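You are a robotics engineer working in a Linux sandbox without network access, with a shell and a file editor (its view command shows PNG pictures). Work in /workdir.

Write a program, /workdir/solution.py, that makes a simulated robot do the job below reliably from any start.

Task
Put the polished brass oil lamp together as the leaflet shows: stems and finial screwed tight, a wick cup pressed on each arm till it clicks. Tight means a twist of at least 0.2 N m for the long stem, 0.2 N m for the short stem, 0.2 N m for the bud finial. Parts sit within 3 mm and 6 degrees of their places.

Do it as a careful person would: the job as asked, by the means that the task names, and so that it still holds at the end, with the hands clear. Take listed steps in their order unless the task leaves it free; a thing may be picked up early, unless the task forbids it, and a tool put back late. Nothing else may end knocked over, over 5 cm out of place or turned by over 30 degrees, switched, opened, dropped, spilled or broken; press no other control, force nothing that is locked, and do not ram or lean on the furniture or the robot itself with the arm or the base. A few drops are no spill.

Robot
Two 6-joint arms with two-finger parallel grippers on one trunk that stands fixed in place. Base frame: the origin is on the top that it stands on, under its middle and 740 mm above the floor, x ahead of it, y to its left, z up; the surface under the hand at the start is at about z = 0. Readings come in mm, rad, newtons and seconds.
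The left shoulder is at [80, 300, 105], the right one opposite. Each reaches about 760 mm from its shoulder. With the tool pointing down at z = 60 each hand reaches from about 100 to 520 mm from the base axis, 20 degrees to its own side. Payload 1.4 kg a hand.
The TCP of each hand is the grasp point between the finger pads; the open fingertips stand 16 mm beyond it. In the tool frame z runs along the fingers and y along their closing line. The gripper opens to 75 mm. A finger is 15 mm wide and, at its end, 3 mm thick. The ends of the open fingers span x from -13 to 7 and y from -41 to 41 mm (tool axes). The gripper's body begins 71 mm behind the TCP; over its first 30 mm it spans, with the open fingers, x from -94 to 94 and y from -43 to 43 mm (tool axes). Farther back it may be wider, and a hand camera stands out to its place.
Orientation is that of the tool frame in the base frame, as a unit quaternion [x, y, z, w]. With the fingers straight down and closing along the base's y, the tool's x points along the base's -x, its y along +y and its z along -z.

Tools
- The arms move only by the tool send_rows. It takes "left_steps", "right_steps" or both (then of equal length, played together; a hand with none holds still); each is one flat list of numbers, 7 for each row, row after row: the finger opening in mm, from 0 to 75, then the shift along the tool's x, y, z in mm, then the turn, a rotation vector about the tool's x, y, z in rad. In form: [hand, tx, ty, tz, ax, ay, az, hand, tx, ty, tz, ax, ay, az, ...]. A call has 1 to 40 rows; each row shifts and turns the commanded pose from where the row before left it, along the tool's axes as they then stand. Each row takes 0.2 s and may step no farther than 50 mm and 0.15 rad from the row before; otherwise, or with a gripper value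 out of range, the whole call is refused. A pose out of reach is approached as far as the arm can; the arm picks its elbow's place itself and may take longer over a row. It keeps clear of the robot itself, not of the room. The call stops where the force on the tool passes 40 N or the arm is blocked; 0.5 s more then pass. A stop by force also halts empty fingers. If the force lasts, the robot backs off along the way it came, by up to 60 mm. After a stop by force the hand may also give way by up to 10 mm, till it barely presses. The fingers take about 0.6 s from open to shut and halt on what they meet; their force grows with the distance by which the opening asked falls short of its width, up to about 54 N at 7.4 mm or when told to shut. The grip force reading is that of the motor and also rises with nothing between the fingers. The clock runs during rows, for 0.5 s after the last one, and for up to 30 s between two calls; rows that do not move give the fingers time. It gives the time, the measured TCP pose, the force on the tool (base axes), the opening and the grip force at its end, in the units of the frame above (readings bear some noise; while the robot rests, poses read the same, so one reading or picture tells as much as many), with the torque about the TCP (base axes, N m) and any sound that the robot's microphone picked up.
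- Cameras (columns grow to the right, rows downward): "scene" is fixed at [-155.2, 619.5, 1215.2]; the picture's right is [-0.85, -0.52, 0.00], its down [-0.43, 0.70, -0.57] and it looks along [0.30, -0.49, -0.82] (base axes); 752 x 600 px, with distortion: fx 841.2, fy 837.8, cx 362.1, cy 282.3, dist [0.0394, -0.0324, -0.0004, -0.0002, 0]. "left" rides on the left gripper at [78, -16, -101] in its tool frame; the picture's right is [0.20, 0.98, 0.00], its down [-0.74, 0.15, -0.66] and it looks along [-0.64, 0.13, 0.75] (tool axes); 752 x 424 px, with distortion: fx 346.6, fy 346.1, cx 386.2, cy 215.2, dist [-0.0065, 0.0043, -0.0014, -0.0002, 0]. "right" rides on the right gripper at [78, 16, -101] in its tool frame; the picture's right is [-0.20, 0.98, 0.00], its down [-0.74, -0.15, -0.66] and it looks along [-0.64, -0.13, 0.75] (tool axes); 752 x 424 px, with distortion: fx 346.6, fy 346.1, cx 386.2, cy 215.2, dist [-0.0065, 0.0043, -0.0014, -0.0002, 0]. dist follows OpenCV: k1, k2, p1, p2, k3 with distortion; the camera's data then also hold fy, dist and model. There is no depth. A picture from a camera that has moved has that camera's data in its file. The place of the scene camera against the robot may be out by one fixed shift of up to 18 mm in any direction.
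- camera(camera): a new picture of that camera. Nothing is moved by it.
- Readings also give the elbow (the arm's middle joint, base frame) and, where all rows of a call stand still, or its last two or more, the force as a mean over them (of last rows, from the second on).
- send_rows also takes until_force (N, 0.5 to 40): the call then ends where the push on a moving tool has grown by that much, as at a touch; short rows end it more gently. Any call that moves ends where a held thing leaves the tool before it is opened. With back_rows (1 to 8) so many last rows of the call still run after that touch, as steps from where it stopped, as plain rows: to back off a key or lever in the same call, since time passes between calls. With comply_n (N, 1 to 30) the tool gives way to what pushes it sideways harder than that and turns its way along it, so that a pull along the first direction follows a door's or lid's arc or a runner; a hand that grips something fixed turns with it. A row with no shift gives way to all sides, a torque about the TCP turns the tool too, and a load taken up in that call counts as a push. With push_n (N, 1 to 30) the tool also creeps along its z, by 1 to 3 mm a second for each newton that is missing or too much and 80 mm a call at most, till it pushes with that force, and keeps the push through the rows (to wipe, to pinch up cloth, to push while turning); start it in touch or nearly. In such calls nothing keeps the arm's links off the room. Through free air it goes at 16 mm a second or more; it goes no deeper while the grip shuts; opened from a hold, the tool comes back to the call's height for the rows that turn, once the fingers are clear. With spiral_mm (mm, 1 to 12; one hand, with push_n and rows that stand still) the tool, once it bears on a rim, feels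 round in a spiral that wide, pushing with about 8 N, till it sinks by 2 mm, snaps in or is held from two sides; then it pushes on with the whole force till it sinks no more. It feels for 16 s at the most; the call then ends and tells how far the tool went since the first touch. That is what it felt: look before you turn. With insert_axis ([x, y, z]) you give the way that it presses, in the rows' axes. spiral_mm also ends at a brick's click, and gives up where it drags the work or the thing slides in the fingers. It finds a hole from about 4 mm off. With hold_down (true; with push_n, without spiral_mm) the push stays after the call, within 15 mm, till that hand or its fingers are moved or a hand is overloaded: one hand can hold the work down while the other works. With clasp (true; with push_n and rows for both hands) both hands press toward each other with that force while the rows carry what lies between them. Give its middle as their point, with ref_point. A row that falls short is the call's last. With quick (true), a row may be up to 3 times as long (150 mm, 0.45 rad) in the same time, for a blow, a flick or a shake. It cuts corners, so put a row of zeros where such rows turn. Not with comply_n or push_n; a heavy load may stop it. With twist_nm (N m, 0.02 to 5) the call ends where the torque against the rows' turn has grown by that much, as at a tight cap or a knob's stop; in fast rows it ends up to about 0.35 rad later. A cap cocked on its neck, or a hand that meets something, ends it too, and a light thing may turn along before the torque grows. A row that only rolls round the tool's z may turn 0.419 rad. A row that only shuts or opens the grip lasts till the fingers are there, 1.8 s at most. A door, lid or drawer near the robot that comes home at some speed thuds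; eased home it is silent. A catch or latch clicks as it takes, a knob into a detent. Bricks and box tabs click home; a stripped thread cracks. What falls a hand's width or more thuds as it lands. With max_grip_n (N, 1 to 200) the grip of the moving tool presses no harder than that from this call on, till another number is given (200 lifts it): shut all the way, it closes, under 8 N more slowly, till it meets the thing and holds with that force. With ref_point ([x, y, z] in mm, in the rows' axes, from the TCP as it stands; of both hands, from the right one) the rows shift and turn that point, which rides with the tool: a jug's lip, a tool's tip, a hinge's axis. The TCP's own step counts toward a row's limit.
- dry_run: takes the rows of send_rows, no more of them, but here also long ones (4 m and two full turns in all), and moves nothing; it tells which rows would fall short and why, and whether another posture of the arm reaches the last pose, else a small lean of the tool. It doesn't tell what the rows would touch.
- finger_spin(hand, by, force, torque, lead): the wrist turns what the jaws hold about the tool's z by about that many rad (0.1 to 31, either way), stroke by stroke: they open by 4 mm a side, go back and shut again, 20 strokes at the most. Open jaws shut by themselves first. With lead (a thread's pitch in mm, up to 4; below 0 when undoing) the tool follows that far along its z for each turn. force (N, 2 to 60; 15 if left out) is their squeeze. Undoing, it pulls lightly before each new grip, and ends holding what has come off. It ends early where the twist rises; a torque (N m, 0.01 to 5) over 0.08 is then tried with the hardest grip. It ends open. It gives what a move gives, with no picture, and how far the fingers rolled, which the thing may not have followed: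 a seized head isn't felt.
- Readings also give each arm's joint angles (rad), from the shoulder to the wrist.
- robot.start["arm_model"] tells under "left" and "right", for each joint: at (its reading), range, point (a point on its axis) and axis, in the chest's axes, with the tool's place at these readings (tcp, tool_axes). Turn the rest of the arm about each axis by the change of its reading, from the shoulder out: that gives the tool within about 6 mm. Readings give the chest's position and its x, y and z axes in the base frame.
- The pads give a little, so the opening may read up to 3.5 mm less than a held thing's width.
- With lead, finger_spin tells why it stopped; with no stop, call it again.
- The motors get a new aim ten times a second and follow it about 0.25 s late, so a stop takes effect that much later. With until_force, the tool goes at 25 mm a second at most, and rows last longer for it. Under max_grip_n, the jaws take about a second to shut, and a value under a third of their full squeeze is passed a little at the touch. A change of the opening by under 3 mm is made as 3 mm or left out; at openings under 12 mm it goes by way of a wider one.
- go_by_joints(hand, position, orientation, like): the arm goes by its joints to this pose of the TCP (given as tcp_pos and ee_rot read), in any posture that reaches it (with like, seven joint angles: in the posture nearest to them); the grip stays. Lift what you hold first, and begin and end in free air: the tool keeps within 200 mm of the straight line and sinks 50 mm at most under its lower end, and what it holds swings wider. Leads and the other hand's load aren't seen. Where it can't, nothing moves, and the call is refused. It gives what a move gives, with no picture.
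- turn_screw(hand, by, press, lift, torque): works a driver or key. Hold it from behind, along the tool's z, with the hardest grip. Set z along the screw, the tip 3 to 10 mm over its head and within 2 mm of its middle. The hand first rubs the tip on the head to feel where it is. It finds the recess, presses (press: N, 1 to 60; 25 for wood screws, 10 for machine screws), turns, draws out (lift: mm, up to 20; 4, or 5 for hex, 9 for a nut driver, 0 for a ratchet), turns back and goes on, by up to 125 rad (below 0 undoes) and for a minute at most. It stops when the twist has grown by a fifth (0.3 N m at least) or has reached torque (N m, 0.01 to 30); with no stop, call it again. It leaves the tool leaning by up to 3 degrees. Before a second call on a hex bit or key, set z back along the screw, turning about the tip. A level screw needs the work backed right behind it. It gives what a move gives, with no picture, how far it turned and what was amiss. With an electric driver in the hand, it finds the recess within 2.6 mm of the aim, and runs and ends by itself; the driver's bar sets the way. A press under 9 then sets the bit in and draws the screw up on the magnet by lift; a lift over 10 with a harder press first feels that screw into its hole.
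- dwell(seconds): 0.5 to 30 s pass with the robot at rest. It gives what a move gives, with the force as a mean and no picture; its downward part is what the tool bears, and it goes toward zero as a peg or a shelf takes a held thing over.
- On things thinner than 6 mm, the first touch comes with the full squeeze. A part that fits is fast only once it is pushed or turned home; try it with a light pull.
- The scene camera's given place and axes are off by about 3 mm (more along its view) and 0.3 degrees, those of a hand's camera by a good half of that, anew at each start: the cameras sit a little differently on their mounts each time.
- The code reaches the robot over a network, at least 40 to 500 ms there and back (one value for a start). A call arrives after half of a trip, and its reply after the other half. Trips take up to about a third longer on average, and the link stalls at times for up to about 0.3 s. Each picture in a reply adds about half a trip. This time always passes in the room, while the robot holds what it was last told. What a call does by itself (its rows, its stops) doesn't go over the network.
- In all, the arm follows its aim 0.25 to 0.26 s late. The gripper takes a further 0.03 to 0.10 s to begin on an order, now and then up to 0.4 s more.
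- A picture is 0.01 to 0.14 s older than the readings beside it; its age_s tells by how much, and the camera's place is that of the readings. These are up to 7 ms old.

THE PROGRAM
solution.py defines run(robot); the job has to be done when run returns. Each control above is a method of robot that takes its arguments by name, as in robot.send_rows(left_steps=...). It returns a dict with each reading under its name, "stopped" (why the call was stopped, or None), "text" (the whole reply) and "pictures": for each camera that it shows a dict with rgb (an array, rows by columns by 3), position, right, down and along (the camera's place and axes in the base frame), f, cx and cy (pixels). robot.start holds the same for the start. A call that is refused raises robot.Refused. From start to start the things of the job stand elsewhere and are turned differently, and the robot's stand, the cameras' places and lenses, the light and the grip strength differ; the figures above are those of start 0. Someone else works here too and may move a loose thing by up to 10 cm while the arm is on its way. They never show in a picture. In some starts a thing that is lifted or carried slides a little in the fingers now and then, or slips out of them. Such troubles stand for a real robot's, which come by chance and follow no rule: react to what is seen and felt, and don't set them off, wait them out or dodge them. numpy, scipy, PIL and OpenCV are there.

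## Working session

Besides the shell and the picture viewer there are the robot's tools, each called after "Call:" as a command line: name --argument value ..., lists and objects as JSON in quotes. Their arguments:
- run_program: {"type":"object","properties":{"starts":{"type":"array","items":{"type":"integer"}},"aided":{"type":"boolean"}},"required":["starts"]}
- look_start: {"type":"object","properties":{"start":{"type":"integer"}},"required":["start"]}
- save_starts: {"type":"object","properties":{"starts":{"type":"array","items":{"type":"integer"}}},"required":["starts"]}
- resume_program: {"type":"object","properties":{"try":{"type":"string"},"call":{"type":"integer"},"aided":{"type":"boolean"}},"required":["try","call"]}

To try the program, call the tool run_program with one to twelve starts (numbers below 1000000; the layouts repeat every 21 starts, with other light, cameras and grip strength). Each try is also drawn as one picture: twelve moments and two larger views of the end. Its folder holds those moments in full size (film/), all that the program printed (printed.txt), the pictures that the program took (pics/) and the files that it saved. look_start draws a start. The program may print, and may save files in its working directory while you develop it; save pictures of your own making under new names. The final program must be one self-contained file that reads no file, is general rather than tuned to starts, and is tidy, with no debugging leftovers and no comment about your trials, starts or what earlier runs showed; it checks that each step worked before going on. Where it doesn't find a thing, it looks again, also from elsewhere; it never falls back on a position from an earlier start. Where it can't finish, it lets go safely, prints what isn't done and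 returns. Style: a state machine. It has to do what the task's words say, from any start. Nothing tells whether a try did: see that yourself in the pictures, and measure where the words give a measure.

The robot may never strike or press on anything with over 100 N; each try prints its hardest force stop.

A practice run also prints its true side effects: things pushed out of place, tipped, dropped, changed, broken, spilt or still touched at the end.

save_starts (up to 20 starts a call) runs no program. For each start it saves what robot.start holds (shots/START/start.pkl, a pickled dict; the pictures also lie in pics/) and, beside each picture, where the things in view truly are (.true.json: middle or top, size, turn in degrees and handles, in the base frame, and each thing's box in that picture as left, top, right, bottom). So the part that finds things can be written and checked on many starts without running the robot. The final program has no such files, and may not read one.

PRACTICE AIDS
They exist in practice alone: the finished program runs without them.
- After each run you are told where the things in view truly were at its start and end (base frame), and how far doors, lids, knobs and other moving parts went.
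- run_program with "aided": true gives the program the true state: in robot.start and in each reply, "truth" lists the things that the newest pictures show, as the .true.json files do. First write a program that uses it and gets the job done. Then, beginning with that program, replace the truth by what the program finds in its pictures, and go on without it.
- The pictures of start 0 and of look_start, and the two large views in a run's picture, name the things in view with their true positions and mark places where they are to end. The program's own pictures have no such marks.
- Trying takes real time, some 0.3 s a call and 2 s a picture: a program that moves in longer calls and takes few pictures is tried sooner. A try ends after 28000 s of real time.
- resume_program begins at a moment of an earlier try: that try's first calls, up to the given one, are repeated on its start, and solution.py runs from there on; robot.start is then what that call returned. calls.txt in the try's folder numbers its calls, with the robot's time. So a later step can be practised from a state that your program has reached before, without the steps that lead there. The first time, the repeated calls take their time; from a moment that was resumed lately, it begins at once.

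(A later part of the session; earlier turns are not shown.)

```bash
cd /workdir && wc -l src/*.py && diff -r /tmp/src039 src -x __pycache__ | head -200
```

```text
   103 src/a_base.py
   121 src/b_shapes.py
   243 src/c_robot.py
   287 src/d_vision.py
   256 src/e_world.py
   345 src/f_arm.py
   249 src/g_plan.py
   828 src/h_job.py
  2432 total
diff -r -x __pycache__ /tmp/src039/b_shapes.py src/b_shapes.py
109c109
<     Kind("foot", "lamp foot", 1.2, 10, [(75, 0, 12), (58, 12, 22), (36, 22, 35), (4, 35, 92)]),
---
>     Kind("foot", "lamp foot", 1.2, 10, [(75, 0, 7), (66, 7, 14), (56, 14, 22), (36, 22, 35), (4, 35, 92)]),
diff -r -x __pycache__ /tmp/src039/c_robot.py src/c_robot.py
15,16c15,16
<                   (60, 300, 58, 0, 150), (60, -300, 58, 0, 150)], float)
< BASE_PLATES = np.array([(60, y, 50, 0, 66) for y in (-368, -232, 232, 368)], float)
---
>                   (60, 300, 58, 60, 150), (60, -300, 58, 60, 150)], float)
> PLINTH = np.array([36.0, 100, 66])                      # a corner of the box under each pedestal
diff -r -x __pycache__ /tmp/src039/d_vision.py src/d_vision.py
245c245
<         zoom = 48 / half
---
>         zoom, stretch = 48 / half, 1 + norm((middle - self.middle) / self.focal) ** 2
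257c257
<                     if not 0.6 < kind.size * self.detail(place) / (half - 8) < 3.5 - 1.5 * (not rest.lying):
---
>                     if not 0.6 / stretch < kind.size * self.detail(place) / (half - 8) < 3.5 - 1.5 * (not rest.lying):
diff -r -x __pycache__ /tmp/src039/f_arm.py src/f_arm.py
71c71,72
<         table, stand = centres[..., 2].copy(), (from_cylinders(np.vstack([STAND, BASE_PLATES])) - 8 + radii) / 2
---
>         plinths = [norm(np.maximum(0, np.abs(centres - (x, y, 0)) - PLINTH)) for x, y in STAND[3:, :2]]
>         table, stand = centres[..., 2].copy(), (np.min([from_cylinders(STAND), *plinths], 0) - 8 + radii) / 2
diff -r -x __pycache__ /tmp/src039/h_job.py src/h_job.py
335c335,336
<         """The best grasp, if there is one, and whether the part is to be fitted with it."""
---
>         """The best grasp, if there is one, and whether the part is to be fitted with it.
>         The more trouble there has been, the less room is asked for."""
337c338
<         for least in (1.0, -2.5):
---
>         for least in (1.0, -2.5, -5.0)[:(self.failures[self.stage] + 5) // 3]:
340c341
<             if found or not self.failures[self.stage]:
---
>             if found:
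```

```bash
cd /workdir && ls runs/039_start54 runs/039_start54/film && ls runs/039_start54/pics | tail -8 && cat runs/039_start54/printed.txt | tail -30
```

```text
runs/039_start54:
calls.txt
film
film.png
pics
printed.txt
solution.py

runs/039_start54/film:
00_0s.png
01_36s.png
02_124s.png
03_177s.png
04_255s.png
05_451s.png
06_558s.png
07_772s.png
08_951s.png
09_1171s.png
10_1602s.png
11_1766s.png
986_right.json
986_right.png
987_left.json
987_left.png
993_right.json
993_right.png
994_left.json
994_left.png
```

View /workdir/runs/039_start54/film.png

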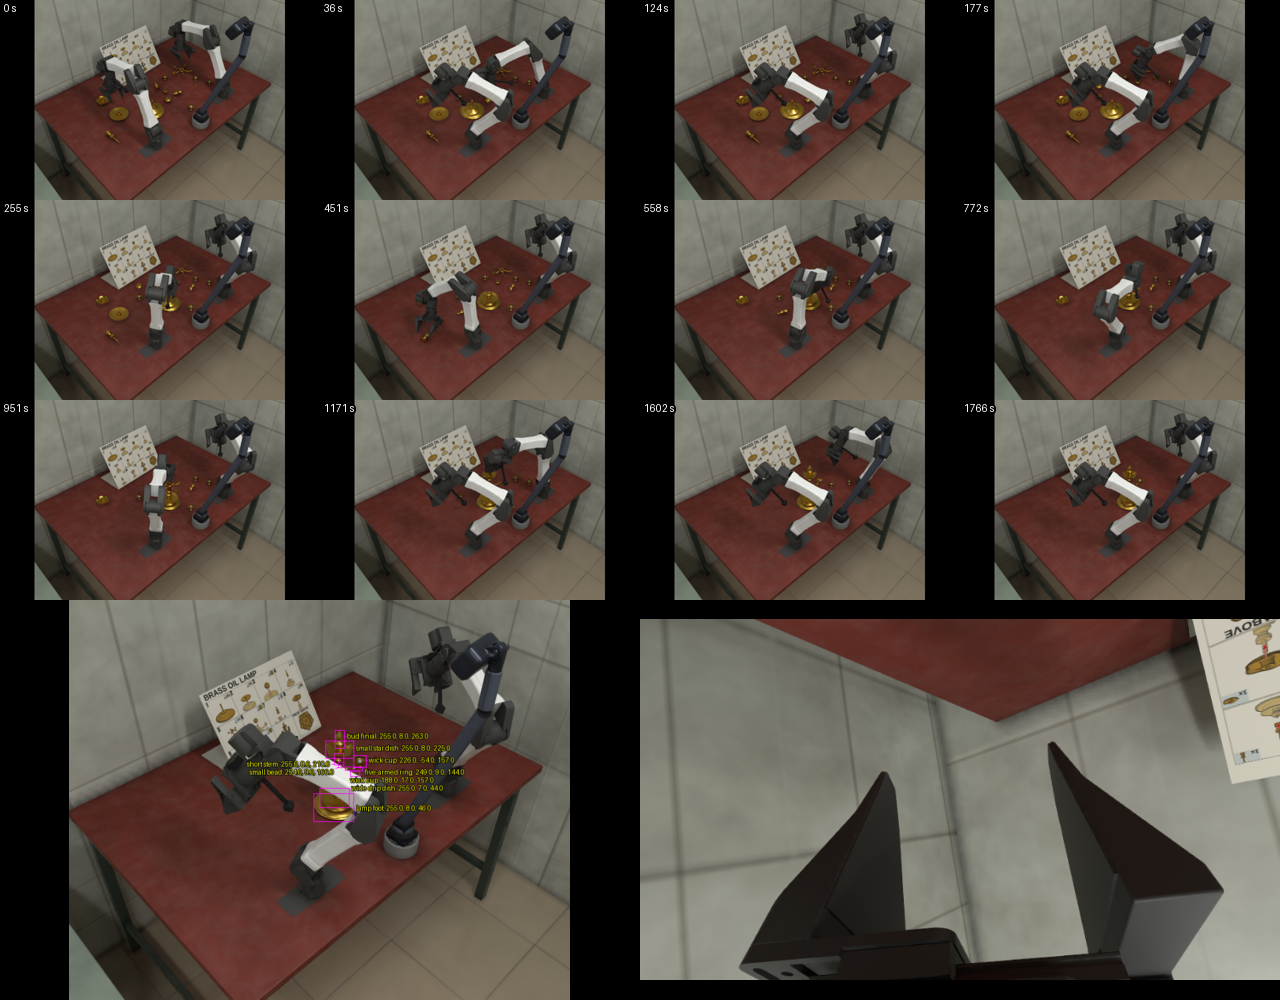

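```bash
cd /workdir && cat src/f_arm.py
```

```text
# ------------------------------------------------------------------------------------------------------ motion

OVERHANG = 140.0                        # farther beyond the table's edge there may be a wall
MOST_BIAS = 15.0                        # how far the command may lead the hand to make up for friction and sag


class Trouble(Exception):
    """A step did not go as planned."""


class NoWay(Trouble):
    """A motion was not begun because it cannot be carried out."""


class Blocked(Trouble):
    """A motion was cut short."""


class Slipped(Trouble):
    """The held part has left the fingers."""


def part_balls(kind):
    """Balls (x, y, z, radius) that fill a part."""
    balls = []
    for radius, bottom, top in kind.cylinders:
        if radius > 25:
            size = min((top - bottom) / 2 + 3, 11)
            balls += [(*p, size) for p in circle(radius - size + 2, (bottom + top) / 2, 18)]
            balls += [(*p, size) for p in circle(radius / 2, (bottom + top) / 2, 8)]
        else:
            count = int((top - bottom) / 18) + 1
            balls += [(0, 0, bottom + (top - bottom) * (i + 0.5) / count, radius) for i in range(count)]
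    return np.array(balls)


def part_cylinders(kind, pose):
    """Upright cylinders (x, y, radius, bottom, top) round a part."""
    if tilt_of(pose) < 0.2:
        return [(*origin(pose)[:2], r, pose[2, 3] + bottom, pose[2, 3] + top) for r, bottom, top in kind.cylinders]
    balls = part_balls(kind)
    return [(x, y, r, z - r, z + r) for (x, y, z), r in zip(apply(pose, balls[:, :3]), balls[:, 3] + 1)]


def distances(points, others):
    return np.sqrt(np.abs((points ** 2).sum(-1)[..., None] - 2 * points @ others.T + (others ** 2).sum(-1)))


class Room:
    """The obstacles that one arm has to keep clear of, as they stand now."""

    def __init__(self, arm, without=(), alone=False, extra=()):
        world, self.arm = arm.world, arm
        self.things = np.array([*extra] + [c for part in world.parts if part not in without and part is not arm.load
                                for c in part_cylinders(part.kind, part.pose)]
                               + [(x, y, 30, 0, 30 if world.foot else 95) for x, y, _ in world.leads]).reshape(-1, 5)
        self.to_leaflet = inverse(world.leaflet_pose())
        self.other = None if alone else arm.other.balls(arm.other.hand.read, arm.other.opening, arm.other.load)

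    def clearance(self, q, opening, load=None, low=False):
        """Least distance to any obstacle for each set of joint angles. With low, fingertips may touch the table."""
        if len(q) > 200:
            return np.concatenate([self.clearance(q[i:i + 200], opening, load, low) for i in range(0, len(q), 200)])
        centres, radii = self.arm.balls(q, opening, load)

        def from_cylinders(cylinders):
            across = distances(centres[..., :2], cylinders[:, :2]) - cylinders[:, 2]
            up = np.maximum(cylinders[:, 3] - centres[..., 2:], centres[..., 2:] - cylinders[:, 4])
            return np.where((across > 0) & (up > 0), np.hypot(across, up), np.maximum(across, up)).min(-1, initial=500)

        plinths = [norm(np.maximum(0, np.abs(centres - (x, y, 0)) - PLINTH)) for x, y in STAND[3:, :2]]
        table, stand = centres[..., 2].copy(), (np.min([from_cylinders(STAND), *plinths], 0) - 8 + radii) / 2
        table[:, LINK_BALLS:LINK_BALLS + FINGERTIP_BALLS] += 40 * low
        stand[:, :UPPER_ARM_BALLS] = 500
        own = norm(centres[:, LINK_BALLS:, None] - centres[:, None, :UPPER_ARM_BALLS]) - radii[:UPPER_ARM_BALLS]
        stand[:, LINK_BALLS:] = np.minimum(stand[:, LINK_BALLS:], own.min(-1))
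        x, y, z = np.moveaxis(apply(self.to_leaflet, centres), -1, 0)
        leaflet = np.max([(LEAFLET_LEAN * z - x - 8) / np.hypot(1, LEAFLET_LEAN), np.abs(y) - LEAFLET_WIDTH / 2 - 15,
                          z - LEAFLET_HEIGHT - 10, x - LEAFLET_DEPTH], 0)
        walls = self.arm.world.from_edge(centres) + OVERHANG
        gaps = np.min([from_cylinders(self.things), table, stand, leaflet, walls], 0)
        if self.other:
            gaps = np.minimum(gaps, (distances(centres, self.other[0]) - self.other[1]).min(-1) - 30)
        return (gaps - radii).min(-1)

    def route(self, start, goal, rng):
        """Joint angles of the corners of a free path, with as wide a berth as can be had."""
        for berth, tries in ((25, 120), (12, 300), (7, 700)):
            path = Router(self, np.array([start, goal]), berth, rng).search(tries)
            if path:
                return path[1:]
        raise NoWay("there is no free path")


class Router:
    """Grows a tree of free postures from each end of a way until the two meet."""

    def __init__(self, room, ends, berth, rng):
        self.room, self.arm, self.ends, self.berth, self.rng = room, room.arm, ends, berth, rng
        self.at_ends = room.clearance(ends, self.arm.opening, self.arm.load)

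    def free_line(self, a, b):
        """The postures from a toward b as far as they are free, and whether that is all the way."""
        line = np.linspace(a, b, 2 + int(norm((b - a) * JOINT_REACH) / 11))
        for first in range(1, len(line), 16):
            q = line[first:first + 16]
            needed = (self.at_ends - 1.5 + 1.4 * self.berth * distances(q, self.ends)).min(1, initial=self.berth)
            free = self.room.clearance(q, self.arm.opening, self.arm.load) > needed
            if not free.all():
                return line[:first + free.argmin()], False
        return line, True

    def random_posture(self, near):
        arm, rng = self.arm, self.rng
        between = self.ends[0] + rng.uniform(-0.1, 1.1) * (self.ends[1] - self.ends[0])
        swing = between[0] + rng.normal(0, 0.3)
        place = towards(swing) * rng.uniform(200, 450) + rng.uniform(150, 400) * Z
        high = shift(place) @ attitude(swing, rng.uniform(0.4, 1.3))
        choices = [backward(high), between + rng.normal(0, 0.25, 6), near + rng.normal(0, 50, 6) / JOINT_REACH,
                   arm.solve(shift(rng.normal(0, 45, 3) + 50 * Z) @ arm.pose_at(near))]
        return np.clip(choices[rng.integers(4)], JOINT_MIN + 0.03, JOINT_MAX - 0.03)

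    def search(self, tries):
        if self.free_line(*self.ends)[1]:
            return list(self.ends)
        trees = [[[end]] for end in self.ends]          # for each posture of a tree, the path to it

        def extend(tree, target):
            path = tree[norm((np.array([path[-1] for path in tree]) - target) * JOINT_REACH).argmin()]
            line, reached = self.free_line(path[-1], target)
            if len(line) > 1:
                tree.append(path + [line[-1 if reached else (len(line) * 3) // 4]])
            return len(line) > 1, reached

        for attempt in range(tries):
            tree, other = trees[attempt % 2], trees[1 - attempt % 2]
            target = self.random_posture(tree[self.rng.integers(len(tree))][-1])
            if extend(tree, target)[0] and extend(other, tree[-1][-1])[1]:
                return self.shortened(trees[0][-1] + trees[1][-1][-2::-1])
        return None

    def shortened(self, path):
        for _ in range(3):
            for i in range(len(path) - 2, 0, -1):
                before, here, after = path[i - 1:i + 2]
                nearer = (before + 3 * here + after) / 5
                if self.free_line(before, after)[1]:
                    del path[i]
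                elif self.free_line(nearer, before)[1] and self.free_line(nearer, after)[1]:
                    path[i] = nearer
        return path


def slack(q):
    """How far joint angles are from their nearest limit."""
    return (np.minimum(q - JOINT_MIN, JOINT_MAX - q)).min(-1)


class Arm:
    """Moves one arm. Joint angles are those of the readings, poses are true ones as far as they are known."""

    def __init__(self, robot, world, side):
        self.robot, self.world, self.side, self.hand = robot, world, side, world.hands[side]
        self.rng = np.random.default_rng(0)
        self.other = self.load = None
        self.push = np.zeros(3)         # force that the hand is to put on what it touches
        self.heard = ""
        self.in_step = True             # whether the commanded pose is known exactly
        self.read(robot.start)
        self.opening = min(self.width, 75)
        self._restart()

    def read(self, reply):
        self.reply = reply
        q = np.array(reply[self.side + "_joint angles"])[[0, 1, 3, 4, 5, 6]] - (0, 0, 0, 0, np.pi / 2, 0)
        q[[0, 4, 5]] *= -SIDES[self.side]
        self.width = reply[self.side + "_gripper_width"]
        self.force = np.array(reply[self.side + "_contact_force"])
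        self.torque = np.array(reply[self.side + "_wrist_torque"])
        self.hand.follow(q, round(self.width))

    def _restart(self):
        """Goes on from a command that equals the readings."""
        self.goal = self.sent = self.hand.read
        self.bias = np.zeros(6)

    def solve(self, pose):
        return backward(inverse(self.hand.parent.pose) @ pose) - self.hand.joints + self.hand.read

    def pose_at(self, q):
        return self.hand.parent.pose @ forward(q + self.hand.joints - self.hand.read)[0]

    @property
    def aim(self):
        return self.pose_at(self.goal)

    def balls(self, q, opening, load):
        """Centres and radii of balls that fill the links, the hand and its load."""
        base = self.hand.parent.pose
        tool, joints = forward(q + self.hand.joints - self.hand.read)
        links, link_radii = link_balls(joints)
        balls = hand_balls(self.side, round(self.width if load else opening))
        if load:
            carried = part_balls(load.kind)
            balls = np.vstack([balls, np.c_[apply(load.local, carried[:, :3]), carried[:, 3]]])
        return apply(base, np.concatenate([links, apply(tool, balls[:, :3])], -2)), np.r_[link_radii, balls[:, 3]]

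    def give(self, q, force):
        """How far the soft joints have to be commanded beyond q for the hand to exert a force."""
        return joint_torques(q, origin(forward(q)[0]), force) / STIFFNESS

    def carry(self, part):
        self.load, self.hand.mass = part, part.kind.mass if part else 0.0

    def send(self, path, **options):
        """Runs through joint angles, one row for each. Returns whether a stop asked for in options came."""
        force = self.push + 9.81 * self.hand.mass * Z
        commands = [self.sent]
        for q in [self.sent] * int(slack(self.sent) < 0.005) + [q + self.bias + self.give(q, force) for q in path]:
            q = np.clip(q, JOINT_MIN + 0.01, JOINT_MAX - 0.01)
            step = inverse(forward(commands[-1])[0]) @ forward(q)[0]
            count = 1 + int(max(norm(origin(step)) / 42, norm(turn_vector(step)) / 0.13))
            commands += list(np.linspace(commands[-1], q, count + 1)[1:])
        poses = forward(np.array(commands))[0]
        steps = inverse(poses[:-1]) @ poses[1:]
        rows = np.c_[np.full(len(steps), self.opening), origin(steps), turn_vector(steps)]
        self.goal, self.sent = path[-1], commands[-1]
        for first in range(0, len(rows), 40):
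            reply = self.robot.send_rows(**{self.side + "_steps": rows[first:first + 40].ravel().tolist()}, **options)
            self.read(reply)
            self.other.read(reply)
            self.heard += str(reply.get("heard", ""))
            short = [key for key in reply if "out of reach" in key]
            if reply["stopped"] or short:
                return self._stopped(reply["stopped"] or str(reply[short[0]]), "torque grew" in str(reply["stopped"]))
        if self.load and self.width < 6:
            raise Slipped(f"the {self.load.kind.title} slipped out of the fingers")
        return False

    def _stopped(self, reason, expected):
        aim = self.aim
        self._restart()
        self.in_step = "now the measured" in reason
        if "left the tool" in reason:
            raise Slipped(f"the {self.load.kind.title if self.load else 'part'} slipped out of the fingers")
        if not expected:
            self.world.bad_poses.append(aim)
            raise Blocked(reason)
        return True

    def line(self, pose, step=12.0, swing=0.08, **options):
        """Goes straight to a pose."""
        start = self.aim
        move, twist = origin(pose) - origin(start), turn_vector(pose @ inverse(start))
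        count = 1 + int(max(norm(move) / step, norm(twist) / swing))
        return self.through([shift(move * s) @ about(origin(start), turn(twist * s)) @ start
                             for s in np.arange(1, count + 1) / count], **options)

    def through(self, poses, **options):
        path = self.solve(np.array(poses))
        if slack(path).min() < -0.01:
            raise NoWay("a pose is out of reach")
        return self.send(path, **options)

    def settle(self, tolerance=1.0, tries=6, point=(0, 0, 0)):
        """Makes up for friction and sag until a point of the hand is where it is meant to be.
        Returns whether the hand is free to go there."""
        before = np.inf
        for attempt in range(tries):
            error = norm((apply(self.aim, point) - apply(self.hand.pose, point)) * (1, 1, 0.6))
            if error < tolerance:
                break
            if error > max(5, 0.75 * before):
                return False
            before = error
            bias = np.clip(self.bias + (0.9 if attempt == 0 else 0.7) * (self.goal - self.hand.read), -0.1, 0.1)
            self.bias = bias / max(1, norm(origin(self.pose_at(self.goal + bias)) - origin(self.aim)) / MOST_BIAS)
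            self.send([self.goal])
        return True

    def relax(self):
        """Takes the strain out of an arm that leans on something."""
        self.push, self.bias = np.zeros(3), np.zeros(6)
        self.send([self.hand.read])

    def grip(self, opening):
        if abs(opening - self.opening) > 2:
            self.opening = opening
            self.send([self.goal])

    def swing_to(self, q):
        """Goes straight to joint angles, starting and ending gently."""
        share = np.linspace(0, 1, 9)[:, None]
        poses = forward(self.goal + share * (q - self.goal))[0]
        steps = inverse(poses[:-1]) @ poses[1:]
        count = 2 + int(max(norm(origin(steps)).sum() / 28, norm(turn_vector(steps)).sum() / 0.085))
        share = np.cumsum(np.minimum(np.minimum(np.arange(count), np.arange(count)[::-1]) + 1, 3))
        self.send(self.goal + (share / share[-1])[:, None] * (q - self.goal))

    def travel(self, pose):
        """Goes to a pose round all obstacles."""
        goal = self.solve(pose)
        if slack(goal) < -0.01:
            raise NoWay("a pose is out of reach")
        if norm(goal - self.goal) > 0.03:
            self.bias = self.bias * bool(self.load)
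            for q in Room(self).route(self.goal, goal, self.rng):
                start = self.goal
                try:
                    self.swing_to(q)
                except Blocked:
                    back = start - self.goal
                    self.swing_to(self.goal + back * 40 / max(40, norm(back * JOINT_REACH)))
                    raise

    def lift(self, height):
        self.line(shift(height * Z) @ self.aim)

    def yields_to(self, pull):
        """Pulls lightly upward and tells whether the hand follows."""
        self.relax()
        before = self.hand.pose[2, 3]
        self.push = pull * Z
        self.send([self.goal] * 3)
        log("pull", self.hand.pose[2, 3] - before)  # DEV
        risen = self.hand.pose[2, 3] - before > 1.5 * pull
        self.relax()
        return risen

    def resting(self, outward=25 * DEG):
        swing = outward * SIDES[self.side]
        return backward(shift(210 * towards(swing) + 260 * Z) @ attitude(swing, 45 * DEG))

    def park(self):
        self.travel(self.pose_at(self.resting()))
        if not self.load:
            self.grip(75)
        if not self.in_step:
            self.in_step = True
            self.read(self.robot.go_by_joints(hand=self.side, position=list(self.reply[self.side + "_tcp_pos"]),
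                                              orientation=list(self.reply[self.side + "_ee_rot"]),
                                              like=list(self.reply[self.side + "_joint angles"])))
            self._restart()
```

```bash
cd /workdir && sed -n 1,420p src/h_job.py
```

```text
# --------------------------------------------------------------------------------------------------------- job

ORDER = ["dish", "large", "long", "ring", "small", "short", "star", "finial"] + ["cup"] * 5
# Heights on the lamp of each part's underside and of the tip of the rod that it goes on.
STACK = {"dish": (34.4, 91), "large": (54.5, 91), "long": (82.4, 91), "ring": (132.4, 185.3), "small": (156.3, 185.3),
         "short": (176.3, 185.3), "star": (214.3, 245.3), "finial": (236, 245.3)}
LAMP_CYLINDERS = [(60, 0, 45), (20, 45, 290), (87, 132, 168), (43, 214, 228)]
SITE = np.array([270.0, 0, 0])          # where both arms reach all of the lamp
# Twists in N m. The stems get more than the finial, or tightening that would turn them on, and the star with them.
SNUG, TIGHT = 0.15, 0.3
TWISTS = {"long": [0.45], "short": [0.6, 0.6], "finial": [0.38]}
CARRIED_ON = {"ring": 13 * DEG, "star": 2.3 * DEG}        # how far tightening what comes above turns these parts
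STAR_FLATS = 12                         # on the star's hub; fingers that close on it turn it onto the nearest
THREAD = 1.25                           # mm for a turn
HARDEST_PUSH = 32                       # N
MOST_FAILURES, MOST_STEPS = 18, 120     # for one part


class Job:
    """The state machine. Each state is a method that returns the next state."""

    def __init__(self, robot):
        self.robot, self.world = robot, World(robot)
        self.arms = left, right = [Arm(robot, self.world, side) for side in SIDES]
        left.other, right.other = right, left
        self.rng = np.random.default_rng(0)
        self.todo = [KINDS[name] for name in ORDER]
        self.arm, self.part, self.seat = left, None, None
        self.site = None                # where the foot is to stand; None once it is there
        self.steps, self.failures = Counter(), Counter()
        self.inspected, self.cleared = [], []
        self.corrections = 0            # how often the part has been gripped again on the lamp
        self.last_grip = 0.0            # the direction in which the fingers were closed on it
        self.twists = dict(TWISTS)
        self.bumped = False             # whether the last trouble may have shifted the lamp

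    def run(self):
        state = self.survey
        while state:
            state = self.step(state)

    @property
    def stage(self):
        return len(self.todo), self.site is None

    def step(self, state):
        """Runs one state. Too much trouble or too many states for one part lead to the end."""
        stage = self.stage
        self.steps[stage] += 1
        try:
            following = state()
        except (Trouble, self.robot.Refused) as trouble:
            print(f"{state.__name__}: {trouble}")
            self.failures[stage] += 1
            self.bumped = isinstance(trouble, Blocked)
            following = None if state == self.finish else self.recover
        hopeless = self.failures[stage] >= MOST_FAILURES or self.steps[stage] >= MOST_STEPS
        return self.finish if following and hopeless else following

    # ---- looking

    def free_rooms(self):
        """The obstacles for each empty hand once the other arm is parked."""
        return [Room(arm, alone=True) for arm in self.arms if not arm.load]

    def view(self, rooms, point, distance=250, elevation=32 * DEG, beyond=12 * DEG, variety=0.0):
        """Looks at a point with the hand that can do so best."""
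        options = [(cost + variety * self.rng.random(), room.arm, tool)
                   for room in rooms for cost, tool in zip(*view_poses(room, point, distance, elevation, beyond))]
        for cost, arm, tool in sorted(options, key=lambda option: option[0])[:3]:
            if np.isfinite(cost):
                try:
                    if not rooms[0].other:
                        arm.other.park()
                    arm.travel(tool)
                except NoWay:
                    continue
                if not arm.load:
                    arm.grip(75)
                return self.world.look(arm.side)
        return []

    def overlook(self):
        """Looks at the whole table with both arms out of the way."""
        for arm in self.arms:
            arm.park()
        self.world.look("scene")

    def inspect(self, point):
        """Takes a near look at a place on the table, each time from somewhere else."""
        before = self.inspections(point)
        self.inspected.append(point)
        self.view(self.free_rooms(), point, 230 if before else 250, variety=3.0 * bool(before))

    def inspections(self, point):
        return sum(norm(point - other) < 40 for other in self.inspected)

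    def clear_doubts(self):
        """Inspects all brass that has not been recognised for certain."""
        for _ in range(30):
            doubts = [place for place in self.world.doubts() if self.inspections(place) < 3]
            if not doubts:
                break
            last = self.inspected[-1] if self.inspected else 600 * Y
            self.inspect(min(doubts, key=lambda place: norm(place - last)))

    def search(self, found):
        """Looks all over the table until something is found. If that isn't enough, heaps are pushed apart."""
        world = self.world
        for sweeps in (2 * bool(world.dropped), 4, 4):
            self.overlook()
            places = np.stack(grid(np.arange(-120, 800, 50), np.arange(-900, 901, 50), [10]), -1).astype(float)
            reach = distances(places[:, :2], STAND[3:, :2]).min(1)
            x, y, _ = apply(inverse(world.leaflet_pose()), places).T
            world.unseen = places[(reach < 720) & (distances(places[:, :2], STAND[:, :2]).min(1) > 75)
                                  & ((x < -15) | (np.abs(y) > LEAFLET_WIDTH / 2)) & (world.from_edge(places) > 0)]
            self.inspected = self.inspected[-1:]
            self.clear_doubts()
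            for _ in range(sweeps):
                if world.foot and world.doubts() and not found():
                    self.sweep(self.rng.choice(world.doubts()), 65)
            while len(world.unseen) and not found():
                last = self.inspected[-1] if self.inspected else SITE
                nearest = np.argmin(norm(world.unseen - last) + norm(world.unseen - SITE))
                place, world.unseen = world.unseen[nearest], np.delete(world.unseen, nearest, 0)
                self.inspect(place)
                self.clear_doubts()
            world.unseen = world.unseen[:0]
            if found():
                return
            for part in world.loose():
                part.sure, part.detail = False, 0.0
        self.failures[self.stage] += MOST_FAILURES
        raise Trouble("a part is nowhere to be seen")

    def watch(self, point, elevation=20 * DEG, variety=0.0):
        """Brings the free hand to where it sees a point of the lamp."""
        return self.view([Room(self.arm.other)], point, 250, elevation, 0.0, variety + 0.3 * self.failures[self.stage])

    def look_with_both(self):
        return self.world.look(self.arm.other.side) + self.world.look(self.arm.side)

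    def find_lamp(self, doubt):
        """Looks where the lamp stands after it may have been shifted by about that much."""
        world = self.world
        for attempt in range(4):
            self.shaken(doubt)
            world.look("scene")
            middle = origin(world.foot.pose) + world.lamp()[-1].centre * (0, 0, 0.4)
            if world.foot in self.view(self.free_rooms(), middle, 330, variety=attempt):
                return
        raise Trouble("the lamp is not to be seen")

    def star_twist(self):
        """Looks from above how far the points of the star are turned anticlockwise from the arms of the ring."""
        (ring,), (star,) = map(self.world.lamp, ("ring", "star"))

        def twist():
            return wrap(heading((inverse(ring.local) @ star.local)[:3, 0]), FIFTH)

        for attempt in range(4):
            before = twist()
            self.shaken(1.0)
            star.loosen_turn(0.15)
            seen = self.view(self.free_rooms(), star.centre, 215, 42 * DEG, variety=0.7 * attempt)
            log("twist", star in seen, ring in seen, twist() / DEG, _yaws())  # DEV
            if star in seen and ring in seen and abs(twist() - before) < 1.2 * DEG:
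                break
        return twist()

    # ---- getting ready

    def survey(self):
        world = self.world
        world.look("scene")
        world.find_leaflet()
        for arm in self.arms:
            world.take_picture(arm.side)
            swing = arm.goal[0]
            arm.swing_to(backward(shift(300 * towards(swing) + 200 * Z) @ attitude(swing, 25 * DEG)))
        for widest in (75, 25):
            for arm in self.arms:
                postures = np.array([arm.resting(outward * DEG) for outward in range(widest, 24, -10)])
                arm.swing_to(postures[np.argmax(np.minimum(Room(arm).clearance(postures, arm.opening), 25))])
            world.look("scene")
            world.find_leaflet()
        return self.take_stock

    def take_stock(self):
        """Calibrates both arms on the parts. If one of them is moved meanwhile, that has to be done again."""
        world = self.world
        if not world.foot:
            self.search(lambda: world.foot)
        for arm in self.arms[::-1]:
            for variety in (0, 2, 4):
                rooms, place = [Room(arm, alone=True)], origin(world.foot.pose)
                if world.missed or world.foot in self.view(rooms, place, 330, 38 * DEG, variety=variety):
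                    break
        if not world.missed:
            self.clear_doubts()
        self.overlook()
        if not world.missed or self.steps[self.stage] > 5:
            return self.choose_site
        world.start_afresh()
        self.inspected = []
        world.look("scene")
        return self.take_stock

    def choose_site(self):
        start = origin(self.world.foot.pose) * (1, 1, 0)
        sites = SITE + np.stack(grid(np.arange(-30, 21, 10), np.arange(-40, 41, 10), [0]), -1)
        self.site = min(sites, key=lambda site: 60 * len(self.in_the_way(start, site)) + norm(site - SITE))
        return self.make_room

    def in_the_way(self, start, end):
        def blocks(part):
            balls = part_balls(part.kind)
            centres = apply(part.pose, balls[:, :3])
            gaps = np.minimum(segment_distance(centres, start, end), norm(centres - end) - 22) - balls[:, 3]
            return gaps.min() < 90

        return list(filter(blocks, self.world.loose()))

    def lane(self):
        here = origin(self.world.foot.pose) * (1, 1, 0)
        return [here, here if self.site is None else self.site]

    def hemmed_in(self, part):
        """Whether the half-built lamp would make a part hard to grip when its turn comes."""
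        early = ORDER.index(part.kind.name) <= ORDER.index("ring")
        if early or part in self.cleared or norm(part.centre - self.site) > 230:
            return False
        lamp = [(*self.site[:2], *size) for size in LAMP_CYLINDERS]
        rooms = [Room(arm, [part], alone=True, extra=lamp) for arm in self.arms]
        return all(grasp.cost > 3.2 for room in rooms for grasp in grasps(room, part.kind, part.pose))

    def make_room(self):
        """Takes away what lies between the foot and its site, and what lies too near to that."""
        self.world.look("scene")
        self.clear_doubts()
        start, end = self.lane()
        there = norm(end - start) < 12
        parts = list(filter(self.hemmed_in, self.world.loose())) if there else self.in_the_way(start, end)
        if parts:
            self.part = parts[self.failures[self.stage] % len(parts)]
            self.cleared.append(self.part)
            return self.pick
        if not there:
            return self.slide_foot
        self.site = None
        return self.choose

    def slide_foot(self):
        world, foot = self.world, self.world.foot
        start, end = self.lane()
        height, opening = GRIPS["foot"].standing * Z, 40
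        places = np.linspace(start, end, 3 + int(norm(end - start) / 8)) + height
        options = []
        for arm in self.arms:
            bearings = heading(places - origin(arm.hand.parent.pose))
            for aside, pitch in itertools.product((-0.4, 0, 0.4), (25, 35, 45)):
                turns = attitude(bearings + aside, np.full(len(places), pitch * DEG))
                stages = np.concatenate([shift(places) @ turns, (shift(places + 75 * Z) @ turns)[[0, -1]]])
                options.append((strain(Room(arm, [foot], alone=True), stages[None], opening, 3)[0], arm, turns))
        cost, arm, turns = min(options, key=lambda option: option[0])
        if not np.isfinite(cost):
            raise Trouble("the foot cannot be brought within reach of both arms")
        self.arm = arm
        arm.other.park()
        arm.opening = 75
        arm.travel(shift(places[0] + 75 * Z) @ turns[0])
        for above in (50, 0):
            seen = foot in world.look(arm.side)
            if above and not seen or norm(self.lane()[0] - start) > 20:
                self.find_lamp(30)
                raise Trouble("the foot is not where it was seen")
            arm.opening = opening
            arm.line(shift(origin(foot.pose) + height + above * Z) @ turns[0])
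        arm.settle(2)
        arm.grip(0)
        arm.push = 5 * unit(end - start)
        try:
            arm.through(shift(places) @ turns)
            while (end - origin(arm.hand.pose)) @ unit(end - start) > 5 and norm(arm.push) < 12:
                log("drag", origin(arm.hand.pose) - end, arm.force)  # DEV
                arm.push += 1.5 * unit(end - start)
                arm.send([arm.goal])
        finally:
            arm.relax()
            foot.put(None, shift(origin(arm.hand.pose) * (1, 1, 0)), resting_sigma(foot.local, 6, 0.01))
            arm.grip(opening)
        arm.lift(65)
        self.find_lamp(0)
        return self.make_room

    # ---- fetching

    def choose(self):
        """Settles on the next part."""
        world = self.world
        if self.site is not None:
            return self.make_room
        if not self.todo:
            return self.look_over

        def candidates():
            return [part for part in world.loose(self.todo[0]) if part.sure]

        if not candidates():
            self.search(candidates)
        parts = sorted(candidates(), key=lambda part: norm(part.centre - world.foot.centre) + 500 * tilt_of(part.pose))
        self.part = parts[self.failures[self.stage] // 5 % len(parts)]
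        return self.pick

    def seats(self, kind):
        """Where on the lamp a part may go."""
        foot, rings = self.world.foot, self.world.lamp("ring")
        if kind.name == "cup" and rings:
            pegs = spin("z", np.arange(5) * FIFTH) @ shift([ARM_LENGTH, 0, 13.8])
            return [Seat(rings[0], peg, 7.0) for peg in pegs
                    if all(norm(origin(peg) - origin(cup.local)) > 30 for cup in self.world.lamp("cup"))]
        bottom, tip = STACK[kind.name]
        yaw = heading(rings[0].local[:3, 0]) if rings else np.pi + heading(foot.centre) / 2 - heading(foot.pose[:3, 0])
        yaw += CARRIED_ON.get(kind.name, 0)
        return [Seat(foot, shift(bottom * Z) @ spin("z", yaw), tip - bottom)]

    def due(self, kind):
        return self.site is None and kind in self.todo[:1]

    def fitting_costs(self, kind):
        usual = {(arm, pitch): 0.0 for arm in self.arms for pitch in PITCHES if abs(pitch - GRIPS[kind.name].pitch) < 8}
        return self.due(kind) and fitting_costs(self.arms, kind, self.seats(kind)) or usual

    def plan_grasp(self, part):
        """The best grasp, if there is one, and whether the part is to be fitted with it.
        The more trouble there has been, the less room is asked for."""
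        world, kind = self.world, part.kind
        for least in (1.0, -2.5, -5.0)[:(self.failures[self.stage] + 5) // 3]:
            found = [grasp for arm in self.arms
                     for grasp in grasps(Room(arm, [part], alone=True), kind, part.pose, None, least)]
            if found:
                break
        costs = self.fitting_costs(kind)
        direct = direct_grasps(found, costs) if self.due(kind) else []
        if direct and direct[0].cost < 6:
            return direct[0], True
        best, plan = (direct[0].cost, (direct[0], True)) if direct else (np.inf, (None, False))
        for tried, grasp in enumerate(sorted(found, key=lambda grasp: grasp.cost)):
            if best < grasp.cost + 0.4 * tried:
                break
            cost = grasp.cost + best_put_down(world, grasp.arm, part, grasp.hold, self.lane(), costs)[0]
            if cost < best:
                best, plan = cost, (grasp, False)
        log("indirect", best, [d.cost for d in direct[:1]])  # DEV
        return plan

    def make_way(self):
        """Takes a fresh look at a part that cannot be gripped. If that doesn't help, a neighbour is taken away."""
        world, part = self.world, self.part
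        print(f"the {part.kind.title} cannot be gripped where it lies")
        self.failures[self.stage] += 1
        self.inspect(part.centre)
        if part in world.parts and not self.plan_grasp(part)[0]:
            away = {other: norm(other.centre - part.centre) for other in world.loose()}
            for other in sorted(away, key=lambda other: away[other] + 60 * self.cleared.count(other)):
                if away[other] < 220 and self.plan_grasp(other)[0]:
                    self.part = other
                    self.cleared.append(other)
                    return self.pick
        return self.choose

    def shift_part(self):
        """Pushes a part that has given trouble again and again to another place."""
        self.failures[self.stage] += 1
        self.sweep(self.part.centre, self.part.kind.size / 2)
        return self.choose

    def sweep(self, place, radius):
        """Pushes what lies at a place slowly toward free ground, if a hand can do so, and looks at it again."""
        world = self.world
        heap = [part for part in world.loose() if norm(part.centre - place) < radius + 25]
        world.leads = [lead for lead in world.leads if norm(lead - place) > radius + 50]
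        spots = free_spots(world, heap, radius, self.lane())[0]
        (cost, tools), arm = min(((best_sweep(Room(arm, heap, alone=True), place, radius, spots), arm)
                                  for arm in self.arms), key=lambda way: way[0][0])
        log("sweep", place, radius, cost, arm.side, origin(tools[1]), origin(tools[-2]), tilt_of(tools[0]) / DEG)  # DEV
        if not np.isfinite(cost):
            return
        self.arm = arm
        arm.other.park()
        arm.opening = SWEEP_OPENING
        arm.travel(tools[0])
        arm.settle(2.5)
        for part in heap:
            world.forget(part)
        ahead = origin(tools[-2]) + radius * unit(origin(tools[-2] - tools[1]))
        try:
            for tool in tools[1:]:
                arm.line(tool, step=5)
            arm.park()
        finally:
            world.leads += [place, ahead * (1, 1, 0.5)]
            self.inspected = []
        self.find_lamp(15)
        self.clear_doubts()

    def pick(self):
        world, part, kind = self.world, self.part, self.part.kind
        if self.failures[self.stage] % 4 == 3:
            return self.shift_part
        grasp, direct = self.plan_grasp(part)
        if not grasp:
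            return self.make_way
        log("grasp", kind.name, part.centre, grasp.arm.side, grasp.pitch, grasp.cost, direct, "lean", (part.pose @ inverse(grasp.hold))[2, 1] / DEG)  # DEV
        arm = self.arm = grasp.arm
        self.seat, planned = None, part.pose

        def tool(share):
            return backed_off(part.pose @ inverse(grasp.hold), share)
```

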